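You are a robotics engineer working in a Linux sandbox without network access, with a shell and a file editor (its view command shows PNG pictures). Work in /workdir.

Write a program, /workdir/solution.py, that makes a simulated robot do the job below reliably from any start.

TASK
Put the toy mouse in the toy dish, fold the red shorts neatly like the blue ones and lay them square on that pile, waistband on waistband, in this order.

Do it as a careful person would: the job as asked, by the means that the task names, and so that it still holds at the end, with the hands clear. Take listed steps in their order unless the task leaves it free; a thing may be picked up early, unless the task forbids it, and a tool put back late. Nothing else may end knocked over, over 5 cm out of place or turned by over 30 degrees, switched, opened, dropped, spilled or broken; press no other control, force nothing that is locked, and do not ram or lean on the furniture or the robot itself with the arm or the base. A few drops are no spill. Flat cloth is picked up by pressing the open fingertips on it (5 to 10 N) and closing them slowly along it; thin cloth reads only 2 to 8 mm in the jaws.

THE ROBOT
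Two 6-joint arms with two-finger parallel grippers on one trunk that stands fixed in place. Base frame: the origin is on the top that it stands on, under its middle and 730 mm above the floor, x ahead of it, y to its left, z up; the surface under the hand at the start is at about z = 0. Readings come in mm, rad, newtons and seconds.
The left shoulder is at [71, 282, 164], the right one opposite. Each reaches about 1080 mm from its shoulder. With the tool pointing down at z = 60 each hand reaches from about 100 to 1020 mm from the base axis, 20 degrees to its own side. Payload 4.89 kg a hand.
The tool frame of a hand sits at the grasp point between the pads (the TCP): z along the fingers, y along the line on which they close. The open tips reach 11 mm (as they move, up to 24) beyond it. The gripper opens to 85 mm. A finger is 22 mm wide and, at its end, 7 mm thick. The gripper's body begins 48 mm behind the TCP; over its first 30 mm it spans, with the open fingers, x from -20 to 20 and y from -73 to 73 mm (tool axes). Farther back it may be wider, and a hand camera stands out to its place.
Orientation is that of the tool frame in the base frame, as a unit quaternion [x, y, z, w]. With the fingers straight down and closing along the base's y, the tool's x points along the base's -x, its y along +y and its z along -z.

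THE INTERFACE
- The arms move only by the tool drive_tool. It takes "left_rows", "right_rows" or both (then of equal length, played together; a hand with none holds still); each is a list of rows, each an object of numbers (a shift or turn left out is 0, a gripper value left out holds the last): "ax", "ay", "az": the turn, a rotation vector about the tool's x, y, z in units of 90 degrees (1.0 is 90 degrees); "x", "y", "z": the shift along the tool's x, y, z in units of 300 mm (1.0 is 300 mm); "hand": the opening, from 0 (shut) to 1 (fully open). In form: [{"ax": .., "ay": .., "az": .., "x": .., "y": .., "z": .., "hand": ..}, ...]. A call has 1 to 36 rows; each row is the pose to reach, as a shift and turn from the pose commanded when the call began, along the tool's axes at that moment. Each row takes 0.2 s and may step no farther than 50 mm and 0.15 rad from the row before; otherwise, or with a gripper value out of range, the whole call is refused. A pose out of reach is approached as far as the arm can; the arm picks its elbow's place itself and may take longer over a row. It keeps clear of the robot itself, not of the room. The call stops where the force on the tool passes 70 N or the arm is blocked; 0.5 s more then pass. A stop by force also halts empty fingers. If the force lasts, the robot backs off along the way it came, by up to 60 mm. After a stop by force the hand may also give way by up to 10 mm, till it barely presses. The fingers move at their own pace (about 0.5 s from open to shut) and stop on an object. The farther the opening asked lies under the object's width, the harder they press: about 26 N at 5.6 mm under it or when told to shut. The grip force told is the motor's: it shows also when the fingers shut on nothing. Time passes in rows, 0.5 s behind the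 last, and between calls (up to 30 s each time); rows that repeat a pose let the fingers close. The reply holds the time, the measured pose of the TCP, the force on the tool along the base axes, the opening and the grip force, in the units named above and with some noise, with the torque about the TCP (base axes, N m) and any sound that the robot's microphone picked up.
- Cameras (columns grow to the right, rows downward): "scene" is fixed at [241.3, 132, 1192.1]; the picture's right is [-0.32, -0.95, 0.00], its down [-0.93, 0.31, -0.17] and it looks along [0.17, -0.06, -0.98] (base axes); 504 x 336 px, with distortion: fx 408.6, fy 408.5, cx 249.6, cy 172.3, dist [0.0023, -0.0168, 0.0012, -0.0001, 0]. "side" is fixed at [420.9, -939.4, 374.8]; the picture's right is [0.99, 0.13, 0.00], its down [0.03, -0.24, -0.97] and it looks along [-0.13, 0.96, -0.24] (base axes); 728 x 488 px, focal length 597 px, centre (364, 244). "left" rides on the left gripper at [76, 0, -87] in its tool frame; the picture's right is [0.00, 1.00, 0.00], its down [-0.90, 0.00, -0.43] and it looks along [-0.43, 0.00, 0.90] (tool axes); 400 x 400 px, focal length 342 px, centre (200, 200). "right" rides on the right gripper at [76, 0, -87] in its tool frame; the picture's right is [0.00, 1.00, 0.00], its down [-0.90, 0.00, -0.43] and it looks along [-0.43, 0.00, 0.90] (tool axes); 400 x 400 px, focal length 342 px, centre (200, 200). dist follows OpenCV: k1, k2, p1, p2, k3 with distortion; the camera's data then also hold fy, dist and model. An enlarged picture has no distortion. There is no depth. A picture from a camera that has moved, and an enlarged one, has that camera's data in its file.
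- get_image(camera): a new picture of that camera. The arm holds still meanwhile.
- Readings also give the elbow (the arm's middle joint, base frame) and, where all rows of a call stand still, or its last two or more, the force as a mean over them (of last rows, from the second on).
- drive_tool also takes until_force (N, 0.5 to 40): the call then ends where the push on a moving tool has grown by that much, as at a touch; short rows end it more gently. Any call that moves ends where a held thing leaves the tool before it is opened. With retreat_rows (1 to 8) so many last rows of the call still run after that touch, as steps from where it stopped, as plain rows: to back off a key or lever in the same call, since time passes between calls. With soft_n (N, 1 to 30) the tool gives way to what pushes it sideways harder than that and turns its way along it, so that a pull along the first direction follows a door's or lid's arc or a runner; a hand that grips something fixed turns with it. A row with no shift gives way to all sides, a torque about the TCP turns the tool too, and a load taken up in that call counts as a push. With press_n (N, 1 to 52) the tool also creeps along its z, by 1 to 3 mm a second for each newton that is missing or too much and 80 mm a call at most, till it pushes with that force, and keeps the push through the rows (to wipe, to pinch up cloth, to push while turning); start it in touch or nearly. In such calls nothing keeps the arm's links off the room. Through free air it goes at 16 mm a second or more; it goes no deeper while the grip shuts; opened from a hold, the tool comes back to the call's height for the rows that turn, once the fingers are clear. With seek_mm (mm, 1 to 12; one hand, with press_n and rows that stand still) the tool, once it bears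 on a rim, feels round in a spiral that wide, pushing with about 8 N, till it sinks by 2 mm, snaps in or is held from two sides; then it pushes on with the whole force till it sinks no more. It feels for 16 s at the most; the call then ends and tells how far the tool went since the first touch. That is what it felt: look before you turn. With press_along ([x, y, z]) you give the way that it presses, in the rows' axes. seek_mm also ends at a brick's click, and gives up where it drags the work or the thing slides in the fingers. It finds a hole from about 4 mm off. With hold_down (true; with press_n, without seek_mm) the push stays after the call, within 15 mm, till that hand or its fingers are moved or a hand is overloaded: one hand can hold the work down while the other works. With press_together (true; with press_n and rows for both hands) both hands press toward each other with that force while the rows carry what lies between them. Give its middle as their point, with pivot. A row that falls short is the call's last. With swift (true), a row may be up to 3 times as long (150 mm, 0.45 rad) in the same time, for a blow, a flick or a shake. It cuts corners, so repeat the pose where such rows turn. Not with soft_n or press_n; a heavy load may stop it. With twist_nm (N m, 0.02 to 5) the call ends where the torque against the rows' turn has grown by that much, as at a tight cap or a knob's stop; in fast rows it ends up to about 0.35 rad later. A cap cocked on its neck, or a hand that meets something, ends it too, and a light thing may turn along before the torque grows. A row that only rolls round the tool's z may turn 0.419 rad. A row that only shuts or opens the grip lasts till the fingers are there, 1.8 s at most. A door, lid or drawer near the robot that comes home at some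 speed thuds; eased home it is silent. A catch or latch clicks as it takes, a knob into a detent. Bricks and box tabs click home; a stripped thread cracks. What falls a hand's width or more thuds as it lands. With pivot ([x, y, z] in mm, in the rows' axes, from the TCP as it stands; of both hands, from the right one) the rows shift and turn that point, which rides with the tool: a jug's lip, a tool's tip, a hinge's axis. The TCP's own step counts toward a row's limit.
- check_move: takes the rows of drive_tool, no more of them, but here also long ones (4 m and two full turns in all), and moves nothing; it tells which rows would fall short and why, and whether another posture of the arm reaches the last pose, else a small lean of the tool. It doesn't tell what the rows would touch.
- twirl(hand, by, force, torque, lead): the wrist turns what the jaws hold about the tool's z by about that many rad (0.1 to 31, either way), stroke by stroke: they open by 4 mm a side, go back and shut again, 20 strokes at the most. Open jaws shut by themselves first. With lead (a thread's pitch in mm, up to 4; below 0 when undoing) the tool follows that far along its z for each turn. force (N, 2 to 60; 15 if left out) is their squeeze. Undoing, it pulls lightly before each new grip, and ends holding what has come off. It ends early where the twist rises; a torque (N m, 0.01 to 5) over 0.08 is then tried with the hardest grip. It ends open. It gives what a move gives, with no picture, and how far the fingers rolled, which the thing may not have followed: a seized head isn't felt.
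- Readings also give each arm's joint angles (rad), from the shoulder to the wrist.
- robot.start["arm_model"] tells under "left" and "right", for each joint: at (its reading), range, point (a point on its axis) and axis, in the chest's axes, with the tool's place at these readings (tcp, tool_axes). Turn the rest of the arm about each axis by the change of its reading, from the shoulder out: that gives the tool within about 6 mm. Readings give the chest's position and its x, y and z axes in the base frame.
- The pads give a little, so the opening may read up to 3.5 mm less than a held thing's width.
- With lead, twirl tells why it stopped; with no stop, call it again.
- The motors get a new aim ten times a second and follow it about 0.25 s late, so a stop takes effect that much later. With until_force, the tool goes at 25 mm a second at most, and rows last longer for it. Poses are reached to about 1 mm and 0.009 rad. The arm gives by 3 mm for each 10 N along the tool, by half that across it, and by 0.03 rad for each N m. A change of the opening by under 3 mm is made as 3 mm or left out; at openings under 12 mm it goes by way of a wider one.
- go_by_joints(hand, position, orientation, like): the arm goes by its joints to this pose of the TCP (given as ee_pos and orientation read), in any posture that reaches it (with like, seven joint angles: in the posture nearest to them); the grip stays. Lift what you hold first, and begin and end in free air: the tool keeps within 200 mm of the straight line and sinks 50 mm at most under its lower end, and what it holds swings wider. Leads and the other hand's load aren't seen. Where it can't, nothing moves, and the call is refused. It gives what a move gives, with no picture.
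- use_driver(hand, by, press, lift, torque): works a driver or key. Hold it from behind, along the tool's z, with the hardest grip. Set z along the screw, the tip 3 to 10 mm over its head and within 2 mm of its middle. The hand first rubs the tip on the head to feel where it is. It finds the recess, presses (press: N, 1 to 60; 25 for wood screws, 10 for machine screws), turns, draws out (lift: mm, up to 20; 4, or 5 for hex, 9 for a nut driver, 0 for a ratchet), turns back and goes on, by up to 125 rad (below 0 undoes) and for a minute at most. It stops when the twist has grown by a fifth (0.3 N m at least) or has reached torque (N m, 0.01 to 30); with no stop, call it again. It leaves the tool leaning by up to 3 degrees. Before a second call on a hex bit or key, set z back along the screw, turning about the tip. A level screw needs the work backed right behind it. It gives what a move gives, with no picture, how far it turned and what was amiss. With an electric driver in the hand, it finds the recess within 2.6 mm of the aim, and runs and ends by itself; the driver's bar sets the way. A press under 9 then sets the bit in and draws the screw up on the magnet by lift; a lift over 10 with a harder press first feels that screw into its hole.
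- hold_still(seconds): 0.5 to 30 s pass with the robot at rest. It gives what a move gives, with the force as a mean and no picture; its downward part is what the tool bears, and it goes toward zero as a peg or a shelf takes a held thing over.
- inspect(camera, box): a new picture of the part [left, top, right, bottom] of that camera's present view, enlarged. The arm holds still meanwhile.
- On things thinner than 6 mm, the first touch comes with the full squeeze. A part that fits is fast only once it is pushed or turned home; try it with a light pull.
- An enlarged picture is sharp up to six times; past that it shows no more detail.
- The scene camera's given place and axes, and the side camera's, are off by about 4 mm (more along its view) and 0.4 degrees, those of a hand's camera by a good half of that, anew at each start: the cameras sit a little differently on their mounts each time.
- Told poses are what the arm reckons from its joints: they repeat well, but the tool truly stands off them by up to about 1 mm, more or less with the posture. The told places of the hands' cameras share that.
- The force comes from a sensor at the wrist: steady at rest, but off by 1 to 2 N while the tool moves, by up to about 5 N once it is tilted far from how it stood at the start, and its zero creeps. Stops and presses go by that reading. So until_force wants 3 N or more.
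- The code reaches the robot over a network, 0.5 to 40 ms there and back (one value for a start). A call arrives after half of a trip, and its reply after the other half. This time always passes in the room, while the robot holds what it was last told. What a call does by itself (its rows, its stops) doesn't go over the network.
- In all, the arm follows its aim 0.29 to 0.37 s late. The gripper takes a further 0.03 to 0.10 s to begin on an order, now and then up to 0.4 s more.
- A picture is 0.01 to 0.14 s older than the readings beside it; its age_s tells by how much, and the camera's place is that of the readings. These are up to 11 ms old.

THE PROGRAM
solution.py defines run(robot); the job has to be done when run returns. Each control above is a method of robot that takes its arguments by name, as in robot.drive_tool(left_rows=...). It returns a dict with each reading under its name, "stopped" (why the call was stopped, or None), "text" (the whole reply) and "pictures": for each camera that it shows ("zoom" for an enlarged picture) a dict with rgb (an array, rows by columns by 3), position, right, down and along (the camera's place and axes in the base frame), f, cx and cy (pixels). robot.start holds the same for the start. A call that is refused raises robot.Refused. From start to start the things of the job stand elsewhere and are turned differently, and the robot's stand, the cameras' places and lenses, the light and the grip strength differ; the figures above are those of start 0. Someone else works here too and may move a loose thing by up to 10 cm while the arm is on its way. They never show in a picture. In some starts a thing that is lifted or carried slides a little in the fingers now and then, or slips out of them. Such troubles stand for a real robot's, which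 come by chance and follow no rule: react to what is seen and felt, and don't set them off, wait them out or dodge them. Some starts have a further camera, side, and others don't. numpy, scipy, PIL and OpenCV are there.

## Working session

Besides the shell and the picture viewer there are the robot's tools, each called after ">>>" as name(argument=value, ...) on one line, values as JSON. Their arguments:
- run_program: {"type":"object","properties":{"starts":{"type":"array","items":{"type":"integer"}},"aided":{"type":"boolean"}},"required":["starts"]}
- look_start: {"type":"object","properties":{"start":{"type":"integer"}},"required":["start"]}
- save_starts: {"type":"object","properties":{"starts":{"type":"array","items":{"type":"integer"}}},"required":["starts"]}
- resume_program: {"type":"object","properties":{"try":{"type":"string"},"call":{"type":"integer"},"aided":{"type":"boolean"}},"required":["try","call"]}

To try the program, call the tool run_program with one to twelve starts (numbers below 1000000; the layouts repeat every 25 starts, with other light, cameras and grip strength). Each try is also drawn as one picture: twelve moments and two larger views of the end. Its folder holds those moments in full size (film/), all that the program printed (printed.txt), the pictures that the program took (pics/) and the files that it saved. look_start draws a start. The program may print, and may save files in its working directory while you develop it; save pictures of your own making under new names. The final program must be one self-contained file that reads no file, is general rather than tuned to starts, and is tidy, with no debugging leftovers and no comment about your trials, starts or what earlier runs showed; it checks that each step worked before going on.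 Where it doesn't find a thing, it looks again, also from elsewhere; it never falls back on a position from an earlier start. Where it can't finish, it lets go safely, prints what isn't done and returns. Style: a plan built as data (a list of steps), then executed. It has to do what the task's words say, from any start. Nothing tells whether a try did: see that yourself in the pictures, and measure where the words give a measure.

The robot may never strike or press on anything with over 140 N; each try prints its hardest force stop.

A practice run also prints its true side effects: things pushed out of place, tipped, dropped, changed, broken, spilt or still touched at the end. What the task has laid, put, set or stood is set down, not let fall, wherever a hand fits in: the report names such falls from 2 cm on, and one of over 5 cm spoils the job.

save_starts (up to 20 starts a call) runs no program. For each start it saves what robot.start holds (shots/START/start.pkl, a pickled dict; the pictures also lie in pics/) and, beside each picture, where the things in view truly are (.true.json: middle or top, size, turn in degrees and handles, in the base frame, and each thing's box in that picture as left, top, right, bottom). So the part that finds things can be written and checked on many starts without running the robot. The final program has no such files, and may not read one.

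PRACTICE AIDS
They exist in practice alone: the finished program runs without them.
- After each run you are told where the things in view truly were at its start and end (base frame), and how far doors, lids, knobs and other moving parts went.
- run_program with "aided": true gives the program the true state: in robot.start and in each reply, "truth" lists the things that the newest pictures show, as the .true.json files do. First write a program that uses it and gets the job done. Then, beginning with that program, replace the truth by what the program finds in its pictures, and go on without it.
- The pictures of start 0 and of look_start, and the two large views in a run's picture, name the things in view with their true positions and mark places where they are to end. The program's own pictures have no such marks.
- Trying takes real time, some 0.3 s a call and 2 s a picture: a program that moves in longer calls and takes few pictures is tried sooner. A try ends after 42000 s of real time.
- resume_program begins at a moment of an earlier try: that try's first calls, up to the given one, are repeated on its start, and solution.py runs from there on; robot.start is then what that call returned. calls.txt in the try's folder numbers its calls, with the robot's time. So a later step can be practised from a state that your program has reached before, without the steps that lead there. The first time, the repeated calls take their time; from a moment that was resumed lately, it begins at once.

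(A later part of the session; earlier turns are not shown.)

```bash
cd /workdir && cat src/c_finding.py src/d_handling.py
```

```text
# ---------------------------------------------------------------------------- finding things
# Outlines are arrays of table points that run anticlockwise.

# The folded shorts, across from the centre fold and along from the cross fold to the waistband.
FOLDED = np.array([(6, 6), (274, -3), (288, 22), (309, 167), (290, 198), (212, 199), (199, 268), (5, 270)], float)
# The shorts leg on leg, across from the centre fold and along from the waistband to the hems.
HALVED = np.array([(0, 0), (190, 0), (238, 110), (278, 266), (310, 450), (35, 460), (10, 269), (0, 250)], float)
# The spread shorts, across from the hems to the waistband's middle, and along the waistband.
SPREAD = np.array([(15, -186), (15, 186), (-115, 236), (-251, 256), (-447, 256), (-447, -256), (-251, -256), (-115, -236)], float)
PILE_HEIGHT = 32.0
MOUSE_HEIGHT = 26.0
BAND_WIDTH = 35.0


def area(outline):
    return cv2.contourArea(np.float32(outline))


def middle(outline):
    m = cv2.moments(np.float32(outline))
    return np.array([m["m10"], m["m01"]]) / m["m00"]


def hull(points):
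    return cv2.convexHull(np.float32(points))[:, 0].astype(float)


def depth_in(outline, points):
    """How far the points lie inside the outline's hull; outside it is below zero."""
    corners = hull(outline)
    inward = heading(bearing(np.roll(corners, -1, 0) - corners) + 90)
    return (np.asarray(points, float) @ inward.T - dot(corners, inward)).min(-1)


def depth_at(outline, point):
    """How far a point lies inside the outline itself."""
    return cv2.pointPolygonTest(np.float32(outline), tuple(map(float, point)), True)


def evenly(outline, step):
    closed = np.vstack([outline, outline[:1]])
    run = np.r_[0, np.cumsum(length(np.diff(closed, axis=0)))]
    return np.stack([np.interp(np.arange(0, run[-1], step), run, c) for c in closed.T], 1)


def smooth(outline, blur=3.0):
    """The outline without its pixel steps, with a point each millimetre."""
    return evenly(gaussian_filter1d(evenly(outline, 1.0), blur, axis=0, mode="wrap"), 1.0)


def farthest(outline, yaw):
    return outline[np.argmax(outline @ heading(yaw))]


def box_of(outline):
    """The frame in the middle of the outline's smallest box, with 'across' on its long side, and the box's size."""
    centre, size, yaw = cv2.minAreaRect(np.float32(outline))
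    return Frame(centre, yaw if size[0] >= size[1] else yaw + 90), np.array(sorted(size, reverse=True))


class Match(NamedTuple):
    """How a pattern lies best on an outline: its frame, their mean distance, and how far the outline strays out and in."""
    frame: Frame
    gap: float
    outward: float
    inward: float


def fit(pattern, points, frame):
    """Slide the pattern from a frame onto points of its outline."""
    dense = evenly(pattern, 1.5)
    tree = cKDTree(dense)
    for _ in range(40):
        gaps, nearest = tree.query(frame.local(points))
        weights = 1 / (1 + (gaps / (4 + np.median(gaps))) ** 2)
        a, b = (np.average(p, 0, weights) for p in (dense[nearest], points))
        spread = (weights[:, None] * (dense[nearest] - a)).T @ (points - b)
        yaw = bearing((spread[0, 0] + spread[1, 1], spread[0, 1] - spread[1, 0]))
        frame = Frame(b - Frame((0, 0), yaw).world(a), yaw)
    depths = np.array([depth_at(pattern, point) for point in frame.local(points)])
    return Match(frame, np.abs(depths).mean(), -depths.min(), depths.max())


def match(pattern, outline, yaws, points=None):
    """Lay the pattern on the outline, or on the given points of it, starting from each of the yaws."""
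    points = evenly(outline, 6.0) if points is None else points
    frames = [Frame(Frame(middle(outline), yaw).world(-middle(pattern)), yaw) for yaw in yaws]
    return min((fit(pattern, points, frame) for frame in frames), key=lambda found: found.gap)


def bare_edge(view, outlines):
    """Points of the outlines where they end in plain sight, and not at the red shorts."""
    covered = cv2.dilate((view.red() | ~view.seen).astype(np.uint8), np.ones((13, 13), np.uint8))
    points = np.vstack([evenly(outline, 5.0) for outline in outlines])
    return points[view.sample(covered, points[None])[0] == 0]


def pile_frame(view, outline):
    """The frame of the pile with this outline, or None if what shows of it has not the shape of folded shorts."""
    points = bare_edge(view, [outline])
    if len(points) < 0.55 * len(evenly(outline, 5.0)):
        return None
    found = match(FOLDED, outline, box_of(outline)[0].yaw + np.arange(0, 360, 90), points)
    return found.frame if found.gap < 6.5 else None


def followed_pile(view, frame):
    """The pile's frame, slid onto what shows of its edge beside the red shorts."""
    known = frame.world(FOLDED)
    patches = [patch for patch in view.patches(view.blue(), 1000) if depth_in(known, patch).min() > -50]
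    if patches and len(points := bare_edge(view, patches)) > 55:
        found = fit(FOLDED, points, frame)
        if found.gap < 3.5:
            return found.frame
    return frame


def mouse_frame(outline):
    """The frame in the middle of the mouse's body, with 'across' from head to tail."""
    m = cv2.moments(np.float32(outline))
    return Frame(middle(outline), bearing((m["mu20"] - m["mu02"], 2 * m["mu11"])) / 2)


def table_points(view, known):
    """The rim of the bare wood that the view shows in and round a part of it (a mask) that is mostly table."""
    warmth = cv2.medianBlur(view.warmth(), 5)
    woodlike = view.coloured((16, 50), 0.15)
    if (woodlike & known).sum() * view.grain**2 < 10000:
        return np.empty((0, 2))
    glare = view.seen & (view.value > np.clip(np.median(view.value[woodlike & known]) + 0.12, 0.9, 0.97))
    wood = woodlike & (warmth > np.median(warmth[woodlike & known]) - 0.07) | glare
    wood = cv2.morphologyEx(wood.astype(np.uint8), cv2.MORPH_OPEN, np.ones((3, 3), np.uint8), iterations=int(12 / view.grain))
    patches = [patch for patch in view.patches(wood, 8000) if (view.filled(patch) & known).any()]
    return hull(np.vstack(patches)) if patches else np.empty((0, 2))


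def angles_of(outline, reach):
    """The inside angle at each point of a smooth outline, between the points so far before and after it."""
    return (bearing(np.roll(outline, reach, 0) - outline) - bearing(np.roll(outline, -reach, 0) - outline)) % 360


def seam_strength(view, corner, edge, side):
    """How plainly the waistband's seam shows beside a corner: as a thin dark line in even cloth, parallel to the edge."""
    shade, strength = np.log(view.value + 0.03), 0.0
    across, along = np.meshgrid(np.arange(6.0, 52.0), np.arange(5.0, 19.0))
    for skew in (-0.2, -0.1, 0.0, 0.1, 0.2):
        rows = view.sample(shade, corner + (across + skew * (along - 11))[..., None] * side + along[..., None] * edge)
        profile = np.median(rows, 0)
        for k in np.flatnonzero(np.abs(across[0] - BAND_WIDTH) < 8.5):
            depth = np.percentile(np.minimum(rows[:, k - 5], rows[:, k + 5]) - rows[:, k], 30)
            uneven = np.abs(rows[:, :k - 5] - np.median(rows[:, :k - 5])).mean() + abs(profile[k - 7] - profile[k + 7]) / 2
            strength = max(strength, min(depth, 0.28 - depth) / (uneven + 0.03))
    return strength


class Corner(NamedTuple):
    """An end of the waistband, with unit vectors along the band and from it into the cloth."""
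    point: np.ndarray
    edge: np.ndarray
    inward: np.ndarray


def waist_corners(view, outline):
    """Up to two waist corners that face each other: right angles of the outline with the band's seam across one side."""
    angles, bends, found = angles_of(outline, 24), angles_of(outline, 10), []
    for k in np.flatnonzero((angles == minimum_filter1d(angles, 48, mode="wrap")) & (angles < 125)):
        for way in (1, -1):
            run = (k + way * np.arange(-40, 41)) % len(outline)
            edge, side = unit(outline[run[70]] - outline[run[46]]), unit(outline[run[10]] - outline[run[34]])
            square = np.exp(-((abs(wrap(bearing(edge) - bearing(side))) - 90) / 40) ** 2)
            strength = square * seam_strength(view, outline[k], edge, side)
            if strength > 0.6 and bends[run[:40]].max() < 210:
                found.append((strength, Corner(outline[k], edge, unit(side - dot(side, edge) * edge))))
    choices = [(min(strength, 3.0) / 10, [corner]) for strength, corner in found]
    for (first, a), (second, b) in itertools.combinations(found, 2):
        line = b.point - a.point
        facing = (1 + dot(a.edge, unit(line))) * (1 - dot(b.edge, unit(line))) / 4
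        if 120 < length(line) < 400:
            choices.append((facing * np.sqrt(first * second), [a, b]))
    return max(choices, key=lambda choice: choice[0])[1] if choices else []


def edge_corners(outline, yaw, least):
    """The ends of the outline's edge toward yaw as waist corners, the left one first; none unless its length suits the band."""
    ends = np.array([farthest(outline, yaw + turn) for turn in (38, -38)])
    line = ends[1] - ends[0]
    corners = [Corner(point, side * unit(line), heading(bearing(line) - 90)) for point, side in zip(ends, (1, -1))]
    return corners if least < length(line) < 420 else []


def leg_tips(outline):
    """The farthest corners on both sides of the outline's deepest notch; none unless that is as deep as a crotch."""
    depths = depth_in(outline, outline)
    crotch = np.argmax(depths)
    scores = length(outline - outline[crotch]) * (angles_of(outline, 24) < 130)
    runs = [(crotch + way * np.arange(480)) % len(outline) for way in (1, -1)]
    return [outline[run[np.argmax(scores[run])]] for run in runs] if depths[crotch] > 85 else []


class Marks(NamedTuple):
    """Points of spread shorts; the frame lies at the waistband's middle, with 'across' from the hems to the waist."""
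    frame: Frame
    corners: list
    hems: np.ndarray  # the inner hem corners in that frame, the left one first
    gap: float        # the outline's mean distance from that of smoothly spread shorts


def spread_marks(outline, yaw):
    """The marks of the shorts with this outline, or None if they do not lie spread with the waist roughly toward yaw."""
    found = match(SPREAD, hull(outline), [yaw - 25, yaw + 25])
    corners = edge_corners(outline, found.frame.yaw, 280)
    if not corners or found.gap > 28 or area(outline) < 0.7 * area(SPREAD) or abs(wrap(found.frame.yaw - yaw)) > 55:
        return None
    frame = Frame((corners[0].point + corners[1].point) / 2, bearing(-corners[0].inward))
    across, along = frame.local(outline).T
    sides = [along[(np.abs(across + 45) < 25) & (side * along > 0)].mean() for side in (1, -1)]
    frame = Frame(frame.world((np.median(across[(np.abs(along) < 25) & (across > -200)]), np.mean(sides))), frame.yaw)
    local = frame.local(outline)
    crotch = np.argmax(np.where((np.abs(local[:, 1]) < 70) & (local[:, 0] < -150), local[:, 0], -np.inf))
    runs = [local[(crotch - side * np.arange(300)) % len(local)] for side in (1, -1)]
    hems = np.array([run[np.argmax(run @ (-1.0, -side))] for run, side in zip(runs, (1, -1))])
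    return Marks(frame, corners, hems, found.gap)


def creased_share(view, polygon):
    """The share of a patch of cloth that shows creases or the edges of layers."""
    shade = cv2.GaussianBlur(np.log(view.value + 0.03), (0, 0), 2.0 / view.grain)
    return (np.hypot(*np.gradient(shade, view.grain))[view.filled(polygon)] > 0.02).mean()


def has_moved(view, outline):
    """Whether bare wood shows well inside the outline that a thing had."""
    size = 2 * int(20 / view.grain) + 1
    inside = cv2.erode(view.filled(outline).astype(np.uint8), np.ones((size, size), np.uint8)) > 0
    return (inside & view.coloured((19, 50), 0.15)).sum() * view.grain**2 > 1500


# ---------------------------------------------------------------------------- handling cloth

HOLDING = (1.3, 24.0)  # what shut jaws read with something in them


class Grip(NamedTuple):
    """Where a hand pinches cloth. At an edge it slants and drifts inward, so that a finger gets under it."""
    spot: np.ndarray
    height: float
    yaw: float
    opening: float = 42.0
    slant: float = 0.0
    drift: float = 0.0
    reads: tuple = HOLDING      # what the jaws read on a sound hold
    deeper: tuple = (0.0, 0.0)  # the step into the cloth after a pinch that caught too little

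    def closed(self):
        """The hand's pose once its jaws have shut."""
        return pose(self.spot + self.drift * self.opening * heading(self.yaw), self.height, self.yaw)


def edge_grip(point, height, inward, bite, reads=HOLDING):
    return Grip(point + heading(inward) * (bite - 14) / 2, height, inward, bite + 14, 12.0, 0.4, reads, 8 * heading(inward))


def touching(p, opening):
    """The pose in which the fingertips, so far open, stand round p's place and just touch its height."""
    x, y, z = tool_axes(p)[0].T
    return raised(p, 11 * abs(x[2]) + (opening / 2 + 7) * abs(y[2])) + np.r_[z * tip_shortfall(opening), 0, 0, 0]


def carry_path(grips, ways):
    """The best path down to the grips (keys 0 and 1), up (key 2) and on through the ways; the jaws may face either way."""
    count, paths = 3 + max(len(way) for way in ways.values()), []
    for flips in itertools.product((0.0, 180.0), repeat=len(grips)):
        keys, slants = {hand: np.tile(Arms.rest(hand), (count, 1)) for hand in HANDS}, {}
        for (hand, grip), flip in zip(grips.items(), flips):
            down = pose(grip.spot, grip.height, grip.yaw)
            keys[hand] = np.array([raised(down, 110), down, raised(down, 25)] + list(ways[hand])) + [0, 0, 0, flip, 0, 0]
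            slants[1, hand] = -grip.slant if flip else grip.slant
        paths.append(Path(np.stack([keys[hand] for hand in HANDS], 1), slants))
    return min(paths, key=lambda path: path.cost)


def best_hand(grip, way):
    """The hand that is better placed for a grip and the way on from it, and its path."""
    return min(((hand, carry_path({hand: grip}, {hand: way})) for hand in HANDS), key=lambda choice: choice[1].cost)


class Pincher:
    """Pinches cloth up, carries it and lets it go."""

    PRESS = 7.0

    def __init__(self, arms):
        self.arms = arms

    def holds(self, hand, reads=HOLDING):
        return reads[0] < self.arms.opening(hand) < reads[1]

    def take(self, grips, path, glance):
        """Go to the grips and pinch them, anew where the jaws read amiss; gives how often each hand had to.

        glance(hand) comes before the first touch."""
        if path.miss > MAX_MISS:
            raise Trouble("the arms cannot make that move with the shorts")
        self.arms.travel(dict(zip(HANDS, path.keys[0])), {hand: grip.opening for hand, grip in grips.items()})
        posed = dict(zip(HANDS, self.counted(path.keys[1:2])[0]))
        self.approach(grips, posed)
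        for hand in grips:
            glance(hand)
        self.pinch(grips, posed)
        repeats = {hand: self.pinch_anew(hand, grip, posed[hand]) for hand, grip in grips.items()}
        self.check(grips)
        return repeats

    def pinch_anew(self, hand, grip, posed):
        """Until the hold is sound: deeper where it was too thin, a little to one side where it was too thick."""
        arms = self.arms
        for repeats, side in enumerate((5.0, -5.0)):
            if self.holds(hand, grip.reads):
                return repeats
            shift = side * heading(grip.yaw)
            if arms.opening(hand) <= grip.reads[0]:
                posed, shift = posed + np.r_[grip.deeper, 0, 0, 0, 0], (0.0, 0.0)
                grip = grip._replace(opening=min(grip.opening + 2 * dot(grip.deeper, heading(grip.yaw)), 80.0))
            arms.move({hand: [raised(arms.aim[hand], -17)]})
            arms.grip({hand: grip.opening})
            arms.move({hand: [raised(arms.aim[hand], 30)]})
            again = {hand: grip}, {hand: posed + np.r_[shift, 0, 0, 0, 0]}
            self.approach(*again)
            self.pinch(*again)
        return 2

    def counted(self, poses):
        """The poses with their yaws shifted by whole turns to begin where the hands are."""
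        poses = np.array(poses)
        poses[:, :, 3] += 360 * np.round(([self.arms.aim[hand][3] for hand in HANDS] - poses[0, :, 3]) / 360)
        return poses

    def approach(self, grips, posed):
        near = {hand: raised(touching(posed[hand], grip.opening), 4) for hand, grip in grips.items()}
        path = self.arms.clear_path({hand: [loosened(raised(near[hand], 40)), near[hand]] for hand in grips})
        self.arms.follow(path.poses[:path.marks[1] + 1], {hand: grip.opening for hand, grip in grips.items()}, step=36.0)
        self.arms.follow(path.poses[path.marks[1]:], step=8.0, until_force=14.0)

    def pinch(self, grips, posed):
        """Press the open fingertips on the cloth, close them along it and lift."""
        arms, wide = self.arms, {hand: grip.opening for hand, grip in grips.items()}

        def drifted(hand, shut):
            return np.r_[heading(grips[hand].yaw) * grips[hand].drift * shut, 0, 0, 0, 0]

        def closed_to(hand, opening):
            return touching(posed[hand], opening) - touching(posed[hand], wide[hand]) + drifted(hand, wide[hand] - opening)

        for _ in range(9):
            arms.play({hand: [arms.aim[hand]] * 2 for hand in grips}, wide, press_n=self.PRESS)
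            if all(arms.force(hand)[2] > 4.5 for hand in grips):
                break
        else:
            raise Trouble("the fingertips met nothing to pinch")
        count = int(np.ceil((max(wide.values()) - 17) / 7))
        closing = {hand: np.linspace(wide[hand], 17, count + 1)[1:] for hand in grips}
        arms.play({hand: [arms.aim[hand] + closed_to(hand, opening) for opening in closing[hand]] for hand in grips},
                  closing, press_n=self.PRESS)
        arms.begin_trail()
        arms.play({hand: [raised(arms.aim[hand] + drifted(hand, shut), z) for shut, z in ((5, 2.5), (10, 5), (15, 9), (20, 25))]
                   for hand in grips}, dict.fromkeys(grips, 0.0))

    def check(self, hands):
        for hand in hands:
            if not self.holds(hand):
                raise Trouble("the %s hand has no hold of the shorts" % hand)

    def carry(self, path, first, last, held, step=42.0):
        """Follow the path from one of its keys to another."""
        self.arms.follow(self.counted(path.poses[path.marks[first]:path.marks[last] + 1]), step=step)
        self.check(held)

    def tauten(self, lay):
        """Draw the hands apart, step by step, until the cloth between them pulls; gives their distance."""
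        arms = self.arms
        line = arms.aim["left"][:2] - arms.aim["right"][:2]
        span, apart = length(line), np.r_[unit(line) / 2, 0, 0, 0, 0]

        def pull():
            return dot(arms.force("right") - arms.force("left"), apart[:3])

        def widen(by, **options):
            arms.move({"left": [loosened(arms.aim["left"] + by * apart)], "right": [loosened(arms.aim["right"] - by * apart)]},
                      **options)
            return length(arms.aim["left"][:2] - arms.aim["right"][:2])

        slack = pull()
        if span < lay.taut - 45:
            span = widen(lay.taut - 35 - span, until_force=2 * lay.pull)
        while pull() - slack < lay.pull and span < lay.taut + 60:
            span = widen(5.0 if pull() - slack > lay.pull / 2 else 11.0)
            self.check(HANDS)
        return span

    def hang_and_lay(self, frame, lay, surface):
        """With both hands holding: lift the cloth, draw it taut, lay it down and let go; gives their distance."""
        span = length(self.arms.aim["left"][:2] - self.arms.aim["right"][:2]) + 4
        self.arms.move(lifting(self.arms.aim, frame, lay))
        self.check(HANDS)
        if lay.pull:
            span = self.tauten(lay)
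        self.arms.move(laying(self.arms.aim, frame, lay, span, surface))
        self.check(HANDS)
        self.release(HANDS)
        return span

    def release(self, hands, away=(0.0, 0.0), opening=32.0, stroke=None):
        """Open the jaws, stroke the pinched pleat flat if asked to, and draw them up out of the cloth."""
        arms = self.arms
        arms.grip(dict.fromkeys(hands, opening))
        if stroke is not None:
            arms.move({hand: [loosened(arms.aim[hand] + np.r_[stroke, 2, 0, 0, 0])] for hand in hands}, step=20.0)
        shift = np.r_[away, 70, 0, 0, 0]
        arms.move({hand: [arms.aim[hand] + 0.2 * shift, loosened(arms.aim[hand] + shift)] for hand in hands}, step=30.0)

    def put_back(self):
        """Take what the hands still hold back the way it came, and let it go."""
        arms, back = self.arms, np.array(self.arms.trail[::-1])
        if len(back) and any(self.holds(hand) and arms.squeezes(hand) for hand in HANDS):
            above = back.copy()
            above[..., 2] = np.maximum(back[..., 2], back[-1, :, 2] + 40)
            with contextlib.suppress(Trouble):
                arms.follow(above, step=35.0)
            with contextlib.suppress(Trouble):
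                arms.follow(np.vstack([above[arms.nearest(above):], back[-1:]]), step=8.0, until_force=6.0)
        for _ in range(2):
            with contextlib.suppress(Trouble):
                return self.release(HANDS, opening=46.0)


class Lay(NamedTuple):
    """How cloth that hangs between the hands is drawn down onto the table along a frame's 'across'."""
    taut: float    # their distance once the cloth is taut, about
    pull: float    # the force that tells so, or 0 where it was taut as it lay
    share: float   # how much of that distance lies to the left of the frame's origin
    course: list   # across, and height
    reach: float = 0.0  # how far the cloth comes to lie to each side, where that is more than spread shorts do


def lifting(holding, frame, lay):
    """Ways from the hands' poses that lift cloth until it hangs, turned part of the way to the frame."""
    left, right = holding["left"][:2], holding["right"][:2]
    centre, yaw, span = (left + right) / 2, bearing(left - right), length(left - right)
    shift, turn = frame.world((lay.course[0][0], 0.0)) - centre, wrap(frame.yaw + 90 - yaw)
    ways = {hand: [] for hand in HANDS}
    for up, on in ((0.2, 0.0), (0.85, 0.1), (1.0, 0.25)):
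        for hand, side in zip(HANDS, (0.5, -0.5)):
            spot = centre + on * shift + side * max(span - 10, 180) * heading(yaw + on * turn)
            askew = wrap(2 * (yaw + 90 - holding[hand][3])) / 2
            ways[hand].append(pose(spot, up * lay.course[0][1], holding[hand][3] + askew + on * turn))
    return ways


def laying(hanging, frame, lay, span, surface):
    """Ways from the hands' poses with the cloth hanging between them, through the lay's course."""
    line = hanging["left"][:2] - hanging["right"][:2]
    turn, ways = wrap(frame.yaw + 90 - bearing(line)), {}
    for hand, share in zip(HANDS, (lay.share, lay.share - 1)):
        spots = frame.world([(across, share * span) for across, _ in lay.course])
        ways[hand] = [pose(spot, max(z, surface(spot, 30.0) + (z + 3 * lay.course[-1][1]) / 4), hanging[hand][3] + turn)
                      for spot, (_, z) in zip(spots, lay.course)]
    centre, goal = (hanging["left"] + hanging["right"]) / 2, (ways["left"][0] + ways["right"][0]) / 2
    detour = np.clip(length((goal - centre)[:2]) - 400, 0, 300) * np.array([0.6, 0.0, 0.25])  # round the bases, over the dish
    for s in (0.75, 0.5, 0.25, 0.0):
        at = (centre + s * (goal - centre))[:3] + np.sin(np.pi * s) * detour
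        for hand, side in zip(HANDS, (0.5, -0.5)):
            ways[hand].insert(0, pose(at[:2] + side * span * heading(bearing(line) + s * turn), at[2], hanging[hand][3] + s * turn))
    return ways


def hanging_path(grips, frame, lay, surface):
    up = lifting({hand: grip.closed() for hand, grip in grips.items()}, frame, lay)
    down = laying({hand: up[hand][-1] for hand in HANDS}, frame, lay, lay.taut, surface)
    return carry_path(grips, {hand: up[hand] + down[hand] for hand in HANDS})
```

```bash
cd /workdir && sed -n 1,370p src/e_job.py
```

```text
# ---------------------------------------------------------------------------- the job

class Thing(NamedTuple):
    """What to look for: its colour, least area (mm2), height, and the camera's height for a good look."""
    name: str
    colour: Callable
    least: float
    height: float
    look_from: float


PILE = Thing("pile of blue shorts", TopView.blue, 20000, 28.0, 560.0)
DISH = Thing("toy dish", TopView.yellow, 1200, 27.0, 480.0)
MOUSE = Thing("toy mouse", TopView.purple, 350, 30.0, 480.0)
SHORTS = Thing("red shorts", TopView.red, 12000, 6.0, 700.0)
SEARCH_SPOTS = np.array([(450, 0), (450, 400), (750, 300), (450, -400), (750, -200), (700, 650), (300, 800)], float)

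SPREADING = Lay(335.0, 3.5, 0.5, [(-500, 540), (-495, 470), (-415, 415), (-80, 80), (-30, 35), (0, 16)])
SHAKING = SPREADING._replace(taut=500.0, pull=2.5, reach=310.0)
DRAPING = Lay(425.0, 0.0, 0.0, [(310, 356), (280, 281), (60, 78), (0, 15)])
UNCOVERING = [(15, 25, 100), (20, 130, 90), (15, 195, 25)]  # along the waistband, away from it, and height
TURNING = [(-205, 86, 14), (-75, 176, 28), (25, 136, 25), (100, 76, 16)]  # along the pile, height, and slack
TURNING_ALONE = [(-180, 85), (-75, 175), (30, 165), (125, 110), (180, 70), (210, 48)]  # along the pile, and height
TURNING_BACK = [(30, 170, 150), (30, 20, 230), (30, -130, 150), (25, -215, 50), (25, -238, 14)]  # on the pile's axes
SETBACKS = (0.0, 80.0, 130.0, 170.0, 210.0)  # how far short of the pile the shorts may be laid where the arms need that
LEG_GAP = 26.0
NECK_OPENING = 54.0
NECK_SHIFT = 9.0           # toward the upper leg, so that the lower one reaches out as far
TOP_LAYER_OPENING = 30.0
HEM_SPOT = (64.0, 180.0)   # where the hand that holds the inner hems ends up, on the pile
NECK_SPOT = (36.0, 248.0)  # and the one that holds the waistband's middle
LEGS_SPOT = (157.0, 98.0)  # where the middle of the legs belongs
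FOLD_SPOTS = [(240, 30), (145, 25), (50, 25), (60, 243), (140, 243)]  # where the folded shorts are pressed flat
PILE_BOX = np.array([(0, 0), (317, 278)], float)
PANEL = np.array([(30, 30), (240, 30), (160, 195), (30, 195)], float)  # the plain cloth on top of folded shorts


class State(enum.Enum):
    """How the hands last left the shorts; what lies hidden in them is known only from this."""
    HEAPED = "as they were found"
    LOOSE = "in no known shape"
    SPREAD = "laid down with the whole waistband drawn out"
    HALVED = "laid down leg on leg"
    RUFFLED = "leg on leg, but unfolded since"


class Job:
    """What is known of the table, and the steps of the job."""

    def __init__(self, robot):
        self.arms = Arms(robot)
        self.eyes = Eyes(self.arms)
        self.pincher = Pincher(self.arms)
        self.last_seen = {}
        self.table = np.array([BASE["left"], BASE["right"], (0.0, 0.0)])
        self.clutter = np.empty((0, 2))
        self.perch = 0.0  # how high the mouse lies on the shorts, should it have fallen onto them
        self.pile = self.dish = self.mouse = None
        self.pile_before = None  # where the pile lay as the shorts were laid on it
        self.view = self.outline = self.marks = None
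        self.corners = []
        self.state = State.HEAPED
        self.waist_toward = None  # where the waistband trails once the shorts were laid out by their legs

    # ------------------------------------------------------------------------ looking round

    def overview(self):
        return TopView([self.eyes.picture("scene")], Frame((450, 100), 0), 900, 10.0, 3.0)

    def wider_table(self, view, spot):
        """The table with the wood that the view shows; its colour is taken round the spot, on the known part if possible."""
        near = length(view.ground - spot) < 260
        known = near & view.filled(self.table)
        return hull(np.vstack([self.table, table_points(view, known if known.sum() > 0.25 * near.sum() else near)]))

    def hints(self, thing, view):
        """Where the view shows something of the thing's colour, the likeliest place first."""
        spots = [middle(hull(patch)) for patch in view.patches(thing.colour(view), thing.least / 4)]
        return sorted(spots, key=lambda spot: depth_in(self.table, spot) < 0)[:2]

    def places_to_look(self, thing):
        if thing in self.last_seen:
            yield self.last_seen[thing]
        self.arms.travel({hand: Arms.rest(hand) for hand in HANDS})
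        yield from self.hints(thing, self.overview())
        yield from SEARCH_SPOTS

    def seek(self, thing, judge):
        """Look down on the thing until it shows whole; gives what the judge makes of the view and its outline."""
        for spot in self.places_to_look(thing):
            for _ in range(3):
                try:
                    picture = self.eyes.look(spot, thing.look_from)
                except Trouble:
                    break
                view = TopView([picture], Frame(spot, 0), 0.75 * thing.look_from, thing.height)
                table = self.wider_table(view, spot)
                patches = [patch for patch in view.patches(thing.colour(view), thing.least)
                           if depth_in(table, middle(hull(patch))) > -20]
                if not patches:
                    break
                centre = middle(hull(patches[0]))
                off_centre, spot = length(centre - spot), centre
                if off_centre < 0.2 * thing.look_from:
                    found = judge(picture, view, patches[0])
                    if found is not None:
                        self.last_seen[thing], self.table = centre, table
                        return found
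        raise Trouble("the %s was not found" % thing.name)

    def survey(self):
        self.eyes.balance()
        view = self.overview()
        for heap in view.patches(view.red(), SHORTS.least / 4)[:1]:
            self.table = hull(np.vstack([self.table, heap, table_points(view, length(view.ground - middle(heap)) < 260)]))
        for thing in (PILE, DISH, MOUSE, SHORTS):
            for spot in self.hints(thing, view)[:1]:
                self.last_seen[thing] = spot
        self.find_dish()
        self.find_pile()

    def find_pile(self):
        self.pile = self.seek(PILE, lambda picture, view, outline: pile_frame(view, outline))

    def check_pile(self):
        centre = self.pile.world(middle(FOLDED))
        view = TopView([self.eyes.look(centre, PILE.look_from)], Frame(centre, 0), 270, PILE.height)
        self.pile = followed_pile(view, self.pile)
        if has_moved(view, self.pile.world(FOLDED)):
            self.find_pile()

    def find_dish(self):
        self.dish = self.seek(DISH, lambda picture, view, outline: self.dish_in(view, outline))

    @staticmethod
    def dish_in(view, outline):
        """The dish's rim, from all the yellow that lies round a patch of it."""
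        parts = [p for p in view.patches(view.yellow(), 150) if length(p - middle(hull(outline))).max() < 150]
        rim = hull(np.vstack(parts + [outline]))
        return rim if np.abs(box_of(rim)[1] - (150, 110)).max() < 25 else None

    def surface(self, spot, margin=0.0):
        """The height of what lies under a spot: the pile, the dish's floor or the table."""
        if depth_at(self.pile.world(FOLDED), spot) > -margin:
            return PILE_HEIGHT
        return 4.0 if depth_in(self.dish, spot) > 0 else 0.0

    # ------------------------------------------------------------------------ the mouse

    def mouse_in(self, picture, spot):
        """The mouse's frame, if the picture shows it near the spot."""
        for _ in range(2):
            view = TopView([picture], Frame(spot, 0), 130, self.surface(spot) + self.perch + 0.55 * MOUSE_HEIGHT, 1.0)
            body = cv2.morphologyEx(view.purple().astype(np.uint8), cv2.MORPH_OPEN, np.ones((5, 5), np.uint8))
            patches = view.patches(body, MOUSE.least, bridge=8.0)
            if not patches:
                return None
            mouse = mouse_frame(hull(patches[0]))
            spot = mouse.origin
        return mouse

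    def find_mouse(self):
        def judge(picture, view, outline):
            spot = middle(outline)
            ring = spot + 45 * heading(np.arange(0.0, 360.0, 10.0))
            self.perch = 0.0
            if view.sample(np.float32(view.red()), ring[None]).mean() > 0.6:
                spot = self.measure_perch(picture, spot)
            return self.mouse_in(picture, spot)

        self.mouse = self.seek(MOUSE, judge)

    def measure_perch(self, picture, spot):
        """Find from a second viewpoint how high the mouse lies on the shorts; gives its place."""
        rays = []
        for seen in (picture, self.eyes.look(spot + 150 * unit(picture["position"][:2] - middle(self.dish)), MOUSE.look_from)):
            mouse = self.mouse_in(seen, spot)
            if mouse is None:
                return spot
            point = np.r_[mouse.origin, self.surface(mouse.origin) + 0.55 * MOUSE_HEIGHT]
            rays.append((mouse.origin, (seen["position"] - point)[:2] / (seen["position"] - point)[2]))
        (first, first_slope), (second, second_slope) = rays
        self.perch = np.clip(dot(second - first, first_slope - second_slope) / length(first_slope - second_slope) ** 2, 0, 130)
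        return first + self.perch * first_slope

    def mouse_plan(self, goal):
        """The hand, and its poses at the mouse and in the goal's frame; it leans the same way in both, as little as it can."""
        choices = []
        for hand in HANDS:
            picks, places, costs = [], [], []
            for flip, pitch, slant, turn in itertools.product((0, 180), (0, -12, 12, -24, 24, -36, 36, -48, 48), (0, -12, 12),
                                                              range(0, 360, 15)):
                for poses, spot, yaw in ((picks, self.mouse.origin, self.mouse.yaw + 90 + flip),
                                         (places, goal.origin, goal.yaw + 90 + turn)):
                    poses.append(pose(spot, self.surface(spot) + 1, yaw, Frame((0, 0), yaw).world((slant, pitch))))
                costs.append(abs(pitch) + 3 * abs(slant) + 3 * abs(np.sin(np.radians(turn))))
            costs, resting = np.array(costs), np.tile(Arms.rest(OTHER[hand]), (len(costs), 1))
            for poses in (np.array(picks), np.array(places)):
                for lift in (0, 110):
                    pair = [raised(poses, lift), resting][::1 if hand == "left" else -1]
                    costs += 20 * misses(np.stack(pair, 1)).max(1)
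                roll = np.abs(posture(hand, poses)[3])
                costs += 0.02 * roll + 20 * np.maximum(roll - 150, 0)
            best = np.argmin(costs)
            choices.append((costs[best], hand, raised(picks[best], self.perch), places[best]))
        cost, hand, pick, place = min(choices, key=lambda choice: choice[0])
        if cost > 20 * MAX_MISS:
            raise Trouble("no hand reaches both the mouse and its place")
        return hand, pick, place

    def mouse_goal(self):
        """The dish's frame, or one on bare table that both hands reach if the mouse has to change hands."""
        dish = box_of(self.dish)[0]
        with contextlib.suppress(Trouble):
            self.mouse_plan(dish)
            return dish
        self.look_at_shorts()
        spots = np.array(list(itertools.product(range(380, 700, 20), range(-300, 301, 20))), float)
        room = [depth_in(self.table, spots)] + [-depth_in(taken, spots) for taken in (self.dish, self.outline, self.pile.world(FOLDED))]
        return Frame(spots[np.argmax(np.minimum(np.min(room, 0), 80) - 0.1 * length(spots))], 0.0)

    def hover(self, hand, goal, **options):
        """Bring one hand above a pose, and give that pose with its yaw as the hand now counts it."""
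        self.arms.travel({hand: raised(goal, 110), OTHER[hand]: Arms.rest(OTHER[hand])}, **options)
        return raised(self.arms.aim[hand], -110)

    def move_mouse(self):
        arms, goal = self.arms, self.mouse_goal()
        for _ in range(3):
            hand, pick, place = self.mouse_plan(goal)
            pick = self.hover(hand, touching(pick, 21.0), openings={hand: 58.0})
            arms.move({hand: [raised(pick, 48)]})
            before, self.mouse = self.mouse, self.mouse_in(self.eyes.picture(hand), self.mouse.origin)
            if self.mouse is None:
                raise Trouble("the mouse is no longer where it lay")
            if length(self.mouse.origin - before.origin) < 7 and abs(wrap(2 * (self.mouse.yaw - before.yaw))) < 40:
                break
        arms.move({hand: [raised(pick, 25)]})
        arms.move({hand: [pick]}, step=5.0, until_force=8.0)
        arms.grip({hand: 15.0})
        arms.begin_trail()
        arms.move({hand: [raised(arms.aim[hand], 70)]}, step=24.0)
        if arms.opening(hand) < 17:
            raise Trouble("the jaws missed the mouse")
        ends = np.array([pick[:2], place[:2]]) - BASE[hand]
        straight = length(ends.mean(0)) - length(ends).mean()
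        place = self.hover(hand, touching(place, 21.0), step=42.0, bends=(straight, straight / 2, 0.0, 120.0))
        if depth_in(self.dish, goal.origin) > 0:
            place = self.over_dish(hand, place)
        arms.move({hand: [raised(place, 35)]})
        arms.move({hand: [raised(place, -3)]}, step=5.0, until_force=4.0)
        arms.grip({hand: 46.0})
        arms.move({hand: [raised(arms.aim[hand], 90)]}, step=30.0)
        self.last_seen[MOUSE] = place[:2]

    def over_dish(self, hand, place):
        """Make sure with the mouse in hand that the dish is still below, and follow it if it is not."""
        view = TopView([self.eyes.picture(hand)], Frame(place[:2], 0), 260, DISH.height)
        depths = depth_in(self.dish, view.ground[view.yellow()])
        if (depths < -14).sum() * view.grain**2 < 600 and len(depths) * view.grain**2 > 1500:
            return place
        view = TopView([self.eyes.look(place[:2], 560.0, (hand,), 15.0)], Frame(place[:2], 0), 300, DISH.height)
        rims = [self.dish_in(view, patch) for patch in view.patches(view.yellow(), DISH.least)[:1]]
        if rims and rims[0] is not None:
            place[:2] += middle(rims[0]) - middle(self.dish)
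            self.dish, self.last_seen[DISH] = rims[0], middle(rims[0])
        return self.hover(hand, place, step=42.0)

    def look_at_mouse(self):
        self.find_mouse()
        if length(self.mouse.origin - middle(self.dish)) < 200:
            self.find_dish()

    def mouse_is_in_dish(self):
        return depth_in(self.dish, self.mouse.origin) > 18

    # ------------------------------------------------------------------------ spreading

    def relief(self, places):
        """How high cloth lies at these places."""
        return SHORTS.height + PILE_HEIGHT * np.clip(1 + depth_in(self.pile.world(FOLDED), places) / 40, 0, 1)

    def look_at_shorts(self):
        """Get a view of the whole of the red shorts, their outline, and such marks of theirs as show."""
        def judge(picture, view, outline):
            centre, pictures = middle(hull(outline)), [picture]
            half = length(outline - centre).max() + 25
            if half < 240:
                pictures.insert(0, self.eyes.enlarged(picture, centre, half))
            for looks_left in (3, 2, 1, 0):
                view = TopView(pictures, Frame(centre, 0), half + 80, self.relief, 1.0)
                outline = view.patches(view.red(), 0)[0]
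                cut = view.cut_off(outline)
                if not len(cut) or not looks_left:
                    return view, smooth(outline, 2.0)
                pictures.append(self.eyes.look(cut[len(cut) * looks_left // 4], SHORTS.look_from - 60))

        self.view, self.outline = self.seek(SHORTS, judge)
        self.marks, self.corners = None, []
        if self.waist_toward is not None:
            self.corners = edge_corners(self.outline, self.waist_toward, 230)
        elif self.state is State.HEAPED:
            self.corners = waist_corners(self.view, self.outline)
        elif self.state is not State.HALVED and (marks := spread_marks(self.outline, self.pile.yaw)):
            self.marks, self.corners = marks, marks.corners

    def glance(self, hand):
        """Make sure, just above the shorts, that they still lie where they were seen."""
        view = TopView([self.eyes.picture(hand)], Frame(self.arms.aim[hand][:2], 0), 130, self.relief, 2.0)
        if has_moved(view, self.outline):
            raise Trouble("the shorts are no longer where they lay")

    def clear_places(self, lay):
        """Frames in which there is room for a lay beside the pile, with what speaks against each."""
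        places, posts = [], np.array([BASE["left"], BASE["right"], (0.0, 0.0)])
        cover = np.vstack([SPREAD, [(across, side * lay.reach) for across in (0, -150) for side in (1, -1)]])
        grid = np.array(list(itertools.product(range(120, 600, 20), range(-1100, 100, 20))))
        necks = self.pile.world(grid)
        for turn in range(-40, 41, 10):
            axes = Frame((0, 0), self.pile.yaw + turn)

            def overlap(points, margin):
                return np.maximum(depth_in(cover, axes.local(points - necks[:, None])).max(1) + margin, 0)

            cost = (4 * np.maximum(18 - depth_in(self.table, necks[:, None] + axes.world(SPREAD)).min(1), 0)
                    + 5 * overlap(np.vstack([self.dish, self.clutter]), 35) + 2 * overlap(posts, 140) + 5 * overlap(posts, 120)
                    + 0.4 * overlap(evenly(self.pile.world(FOLDED), 30), 15) + 0.4 * abs(turn)
                    + 0.2 * np.maximum(-500 - grid[:, 1], 0))
            for hand, spots in (("left", necks + axes.world((-430, 0))), ("right", necks)):  # where they are taken up again
                cost += np.interp(length(spots - BASE[hand]), (0, 290, 830, 950, 1950), (290, 0, 0, 120, 4000))
                cost += 4 * np.maximum(depth_in(self.pile.world(FOLDED), spots) + 120, 0)
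            places += [(cost[k], Frame(necks[k], axes.yaw)) for k in np.argsort(cost)[:40:8]]
        return sorted(places, key=lambda place: place[0])

    def look_for_room(self):
        """Look over the table beyond the dish, and note what else stands there."""
        spot = middle(self.dish) + 320 * unit(middle(self.dish) - self.pile.world(middle(FOLDED)))
        view = TopView([self.eyes.look(spot, SHORTS.look_from)], Frame(spot, 0), 420, 0.0, 3.0)
        self.table = self.wider_table(view, spot)
        for patch in view.patches(view.foreign(), 1500):
            points = evenly(patch, 25.0)
            self.clutter = np.vstack([self.clutter, points[depth_in(self.table, points) > 0]])

    def spreading_plan(self, pairs, lay):
        """Grips, path and place for laying the shorts out such that they can be taken up again, and the worst miss in that.

        pairs lists the pairs of grips to choose from, each with what speaks against it."""
        plans = []
        for (cost, frame), (penalty, pair) in itertools.product(self.clear_places(lay)[:14], pairs):
            if plans and cost + penalty + 10 > min(plan[0] for plan in plans):
                continue
            grips = dict(zip(HANDS, sorted(pair, key=lambda grip: -frame.local(grip.spot)[1])))
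            path = hanging_path(grips, frame, lay, self.surface)
            missed = np.array([path.miss, self.draping_miss(Frame(frame.world((10, 0)), frame.yaw))])
            plans.append((cost + penalty + 10 * np.maximum(missed - 6, 0).sum(), grips, path, frame, missed.max()))
        return min(plans, key=lambda plan: plan[0])[1:]

    def lay_out(self, pairs, lay):
        """Take the shorts up with both hands, let them hang and lay them out on free table; gives that place and the span."""
        grips, path, frame, miss = self.spreading_plan(pairs, lay)
        if miss > MAX_MISS - 3:
            self.look_for_room()
            grips, path, frame, miss = self.spreading_plan(pairs, lay)
        if path.miss > MAX_MISS:
            self.fetch(frame)
            raise Trouble("the shorts had to be brought within both hands' reach first")
        self.pincher.take(grips, path, self.glance)
        self.state, self.waist_toward, self.last_seen[SHORTS] = State.LOOSE, None, frame.world((-220, 0))
```

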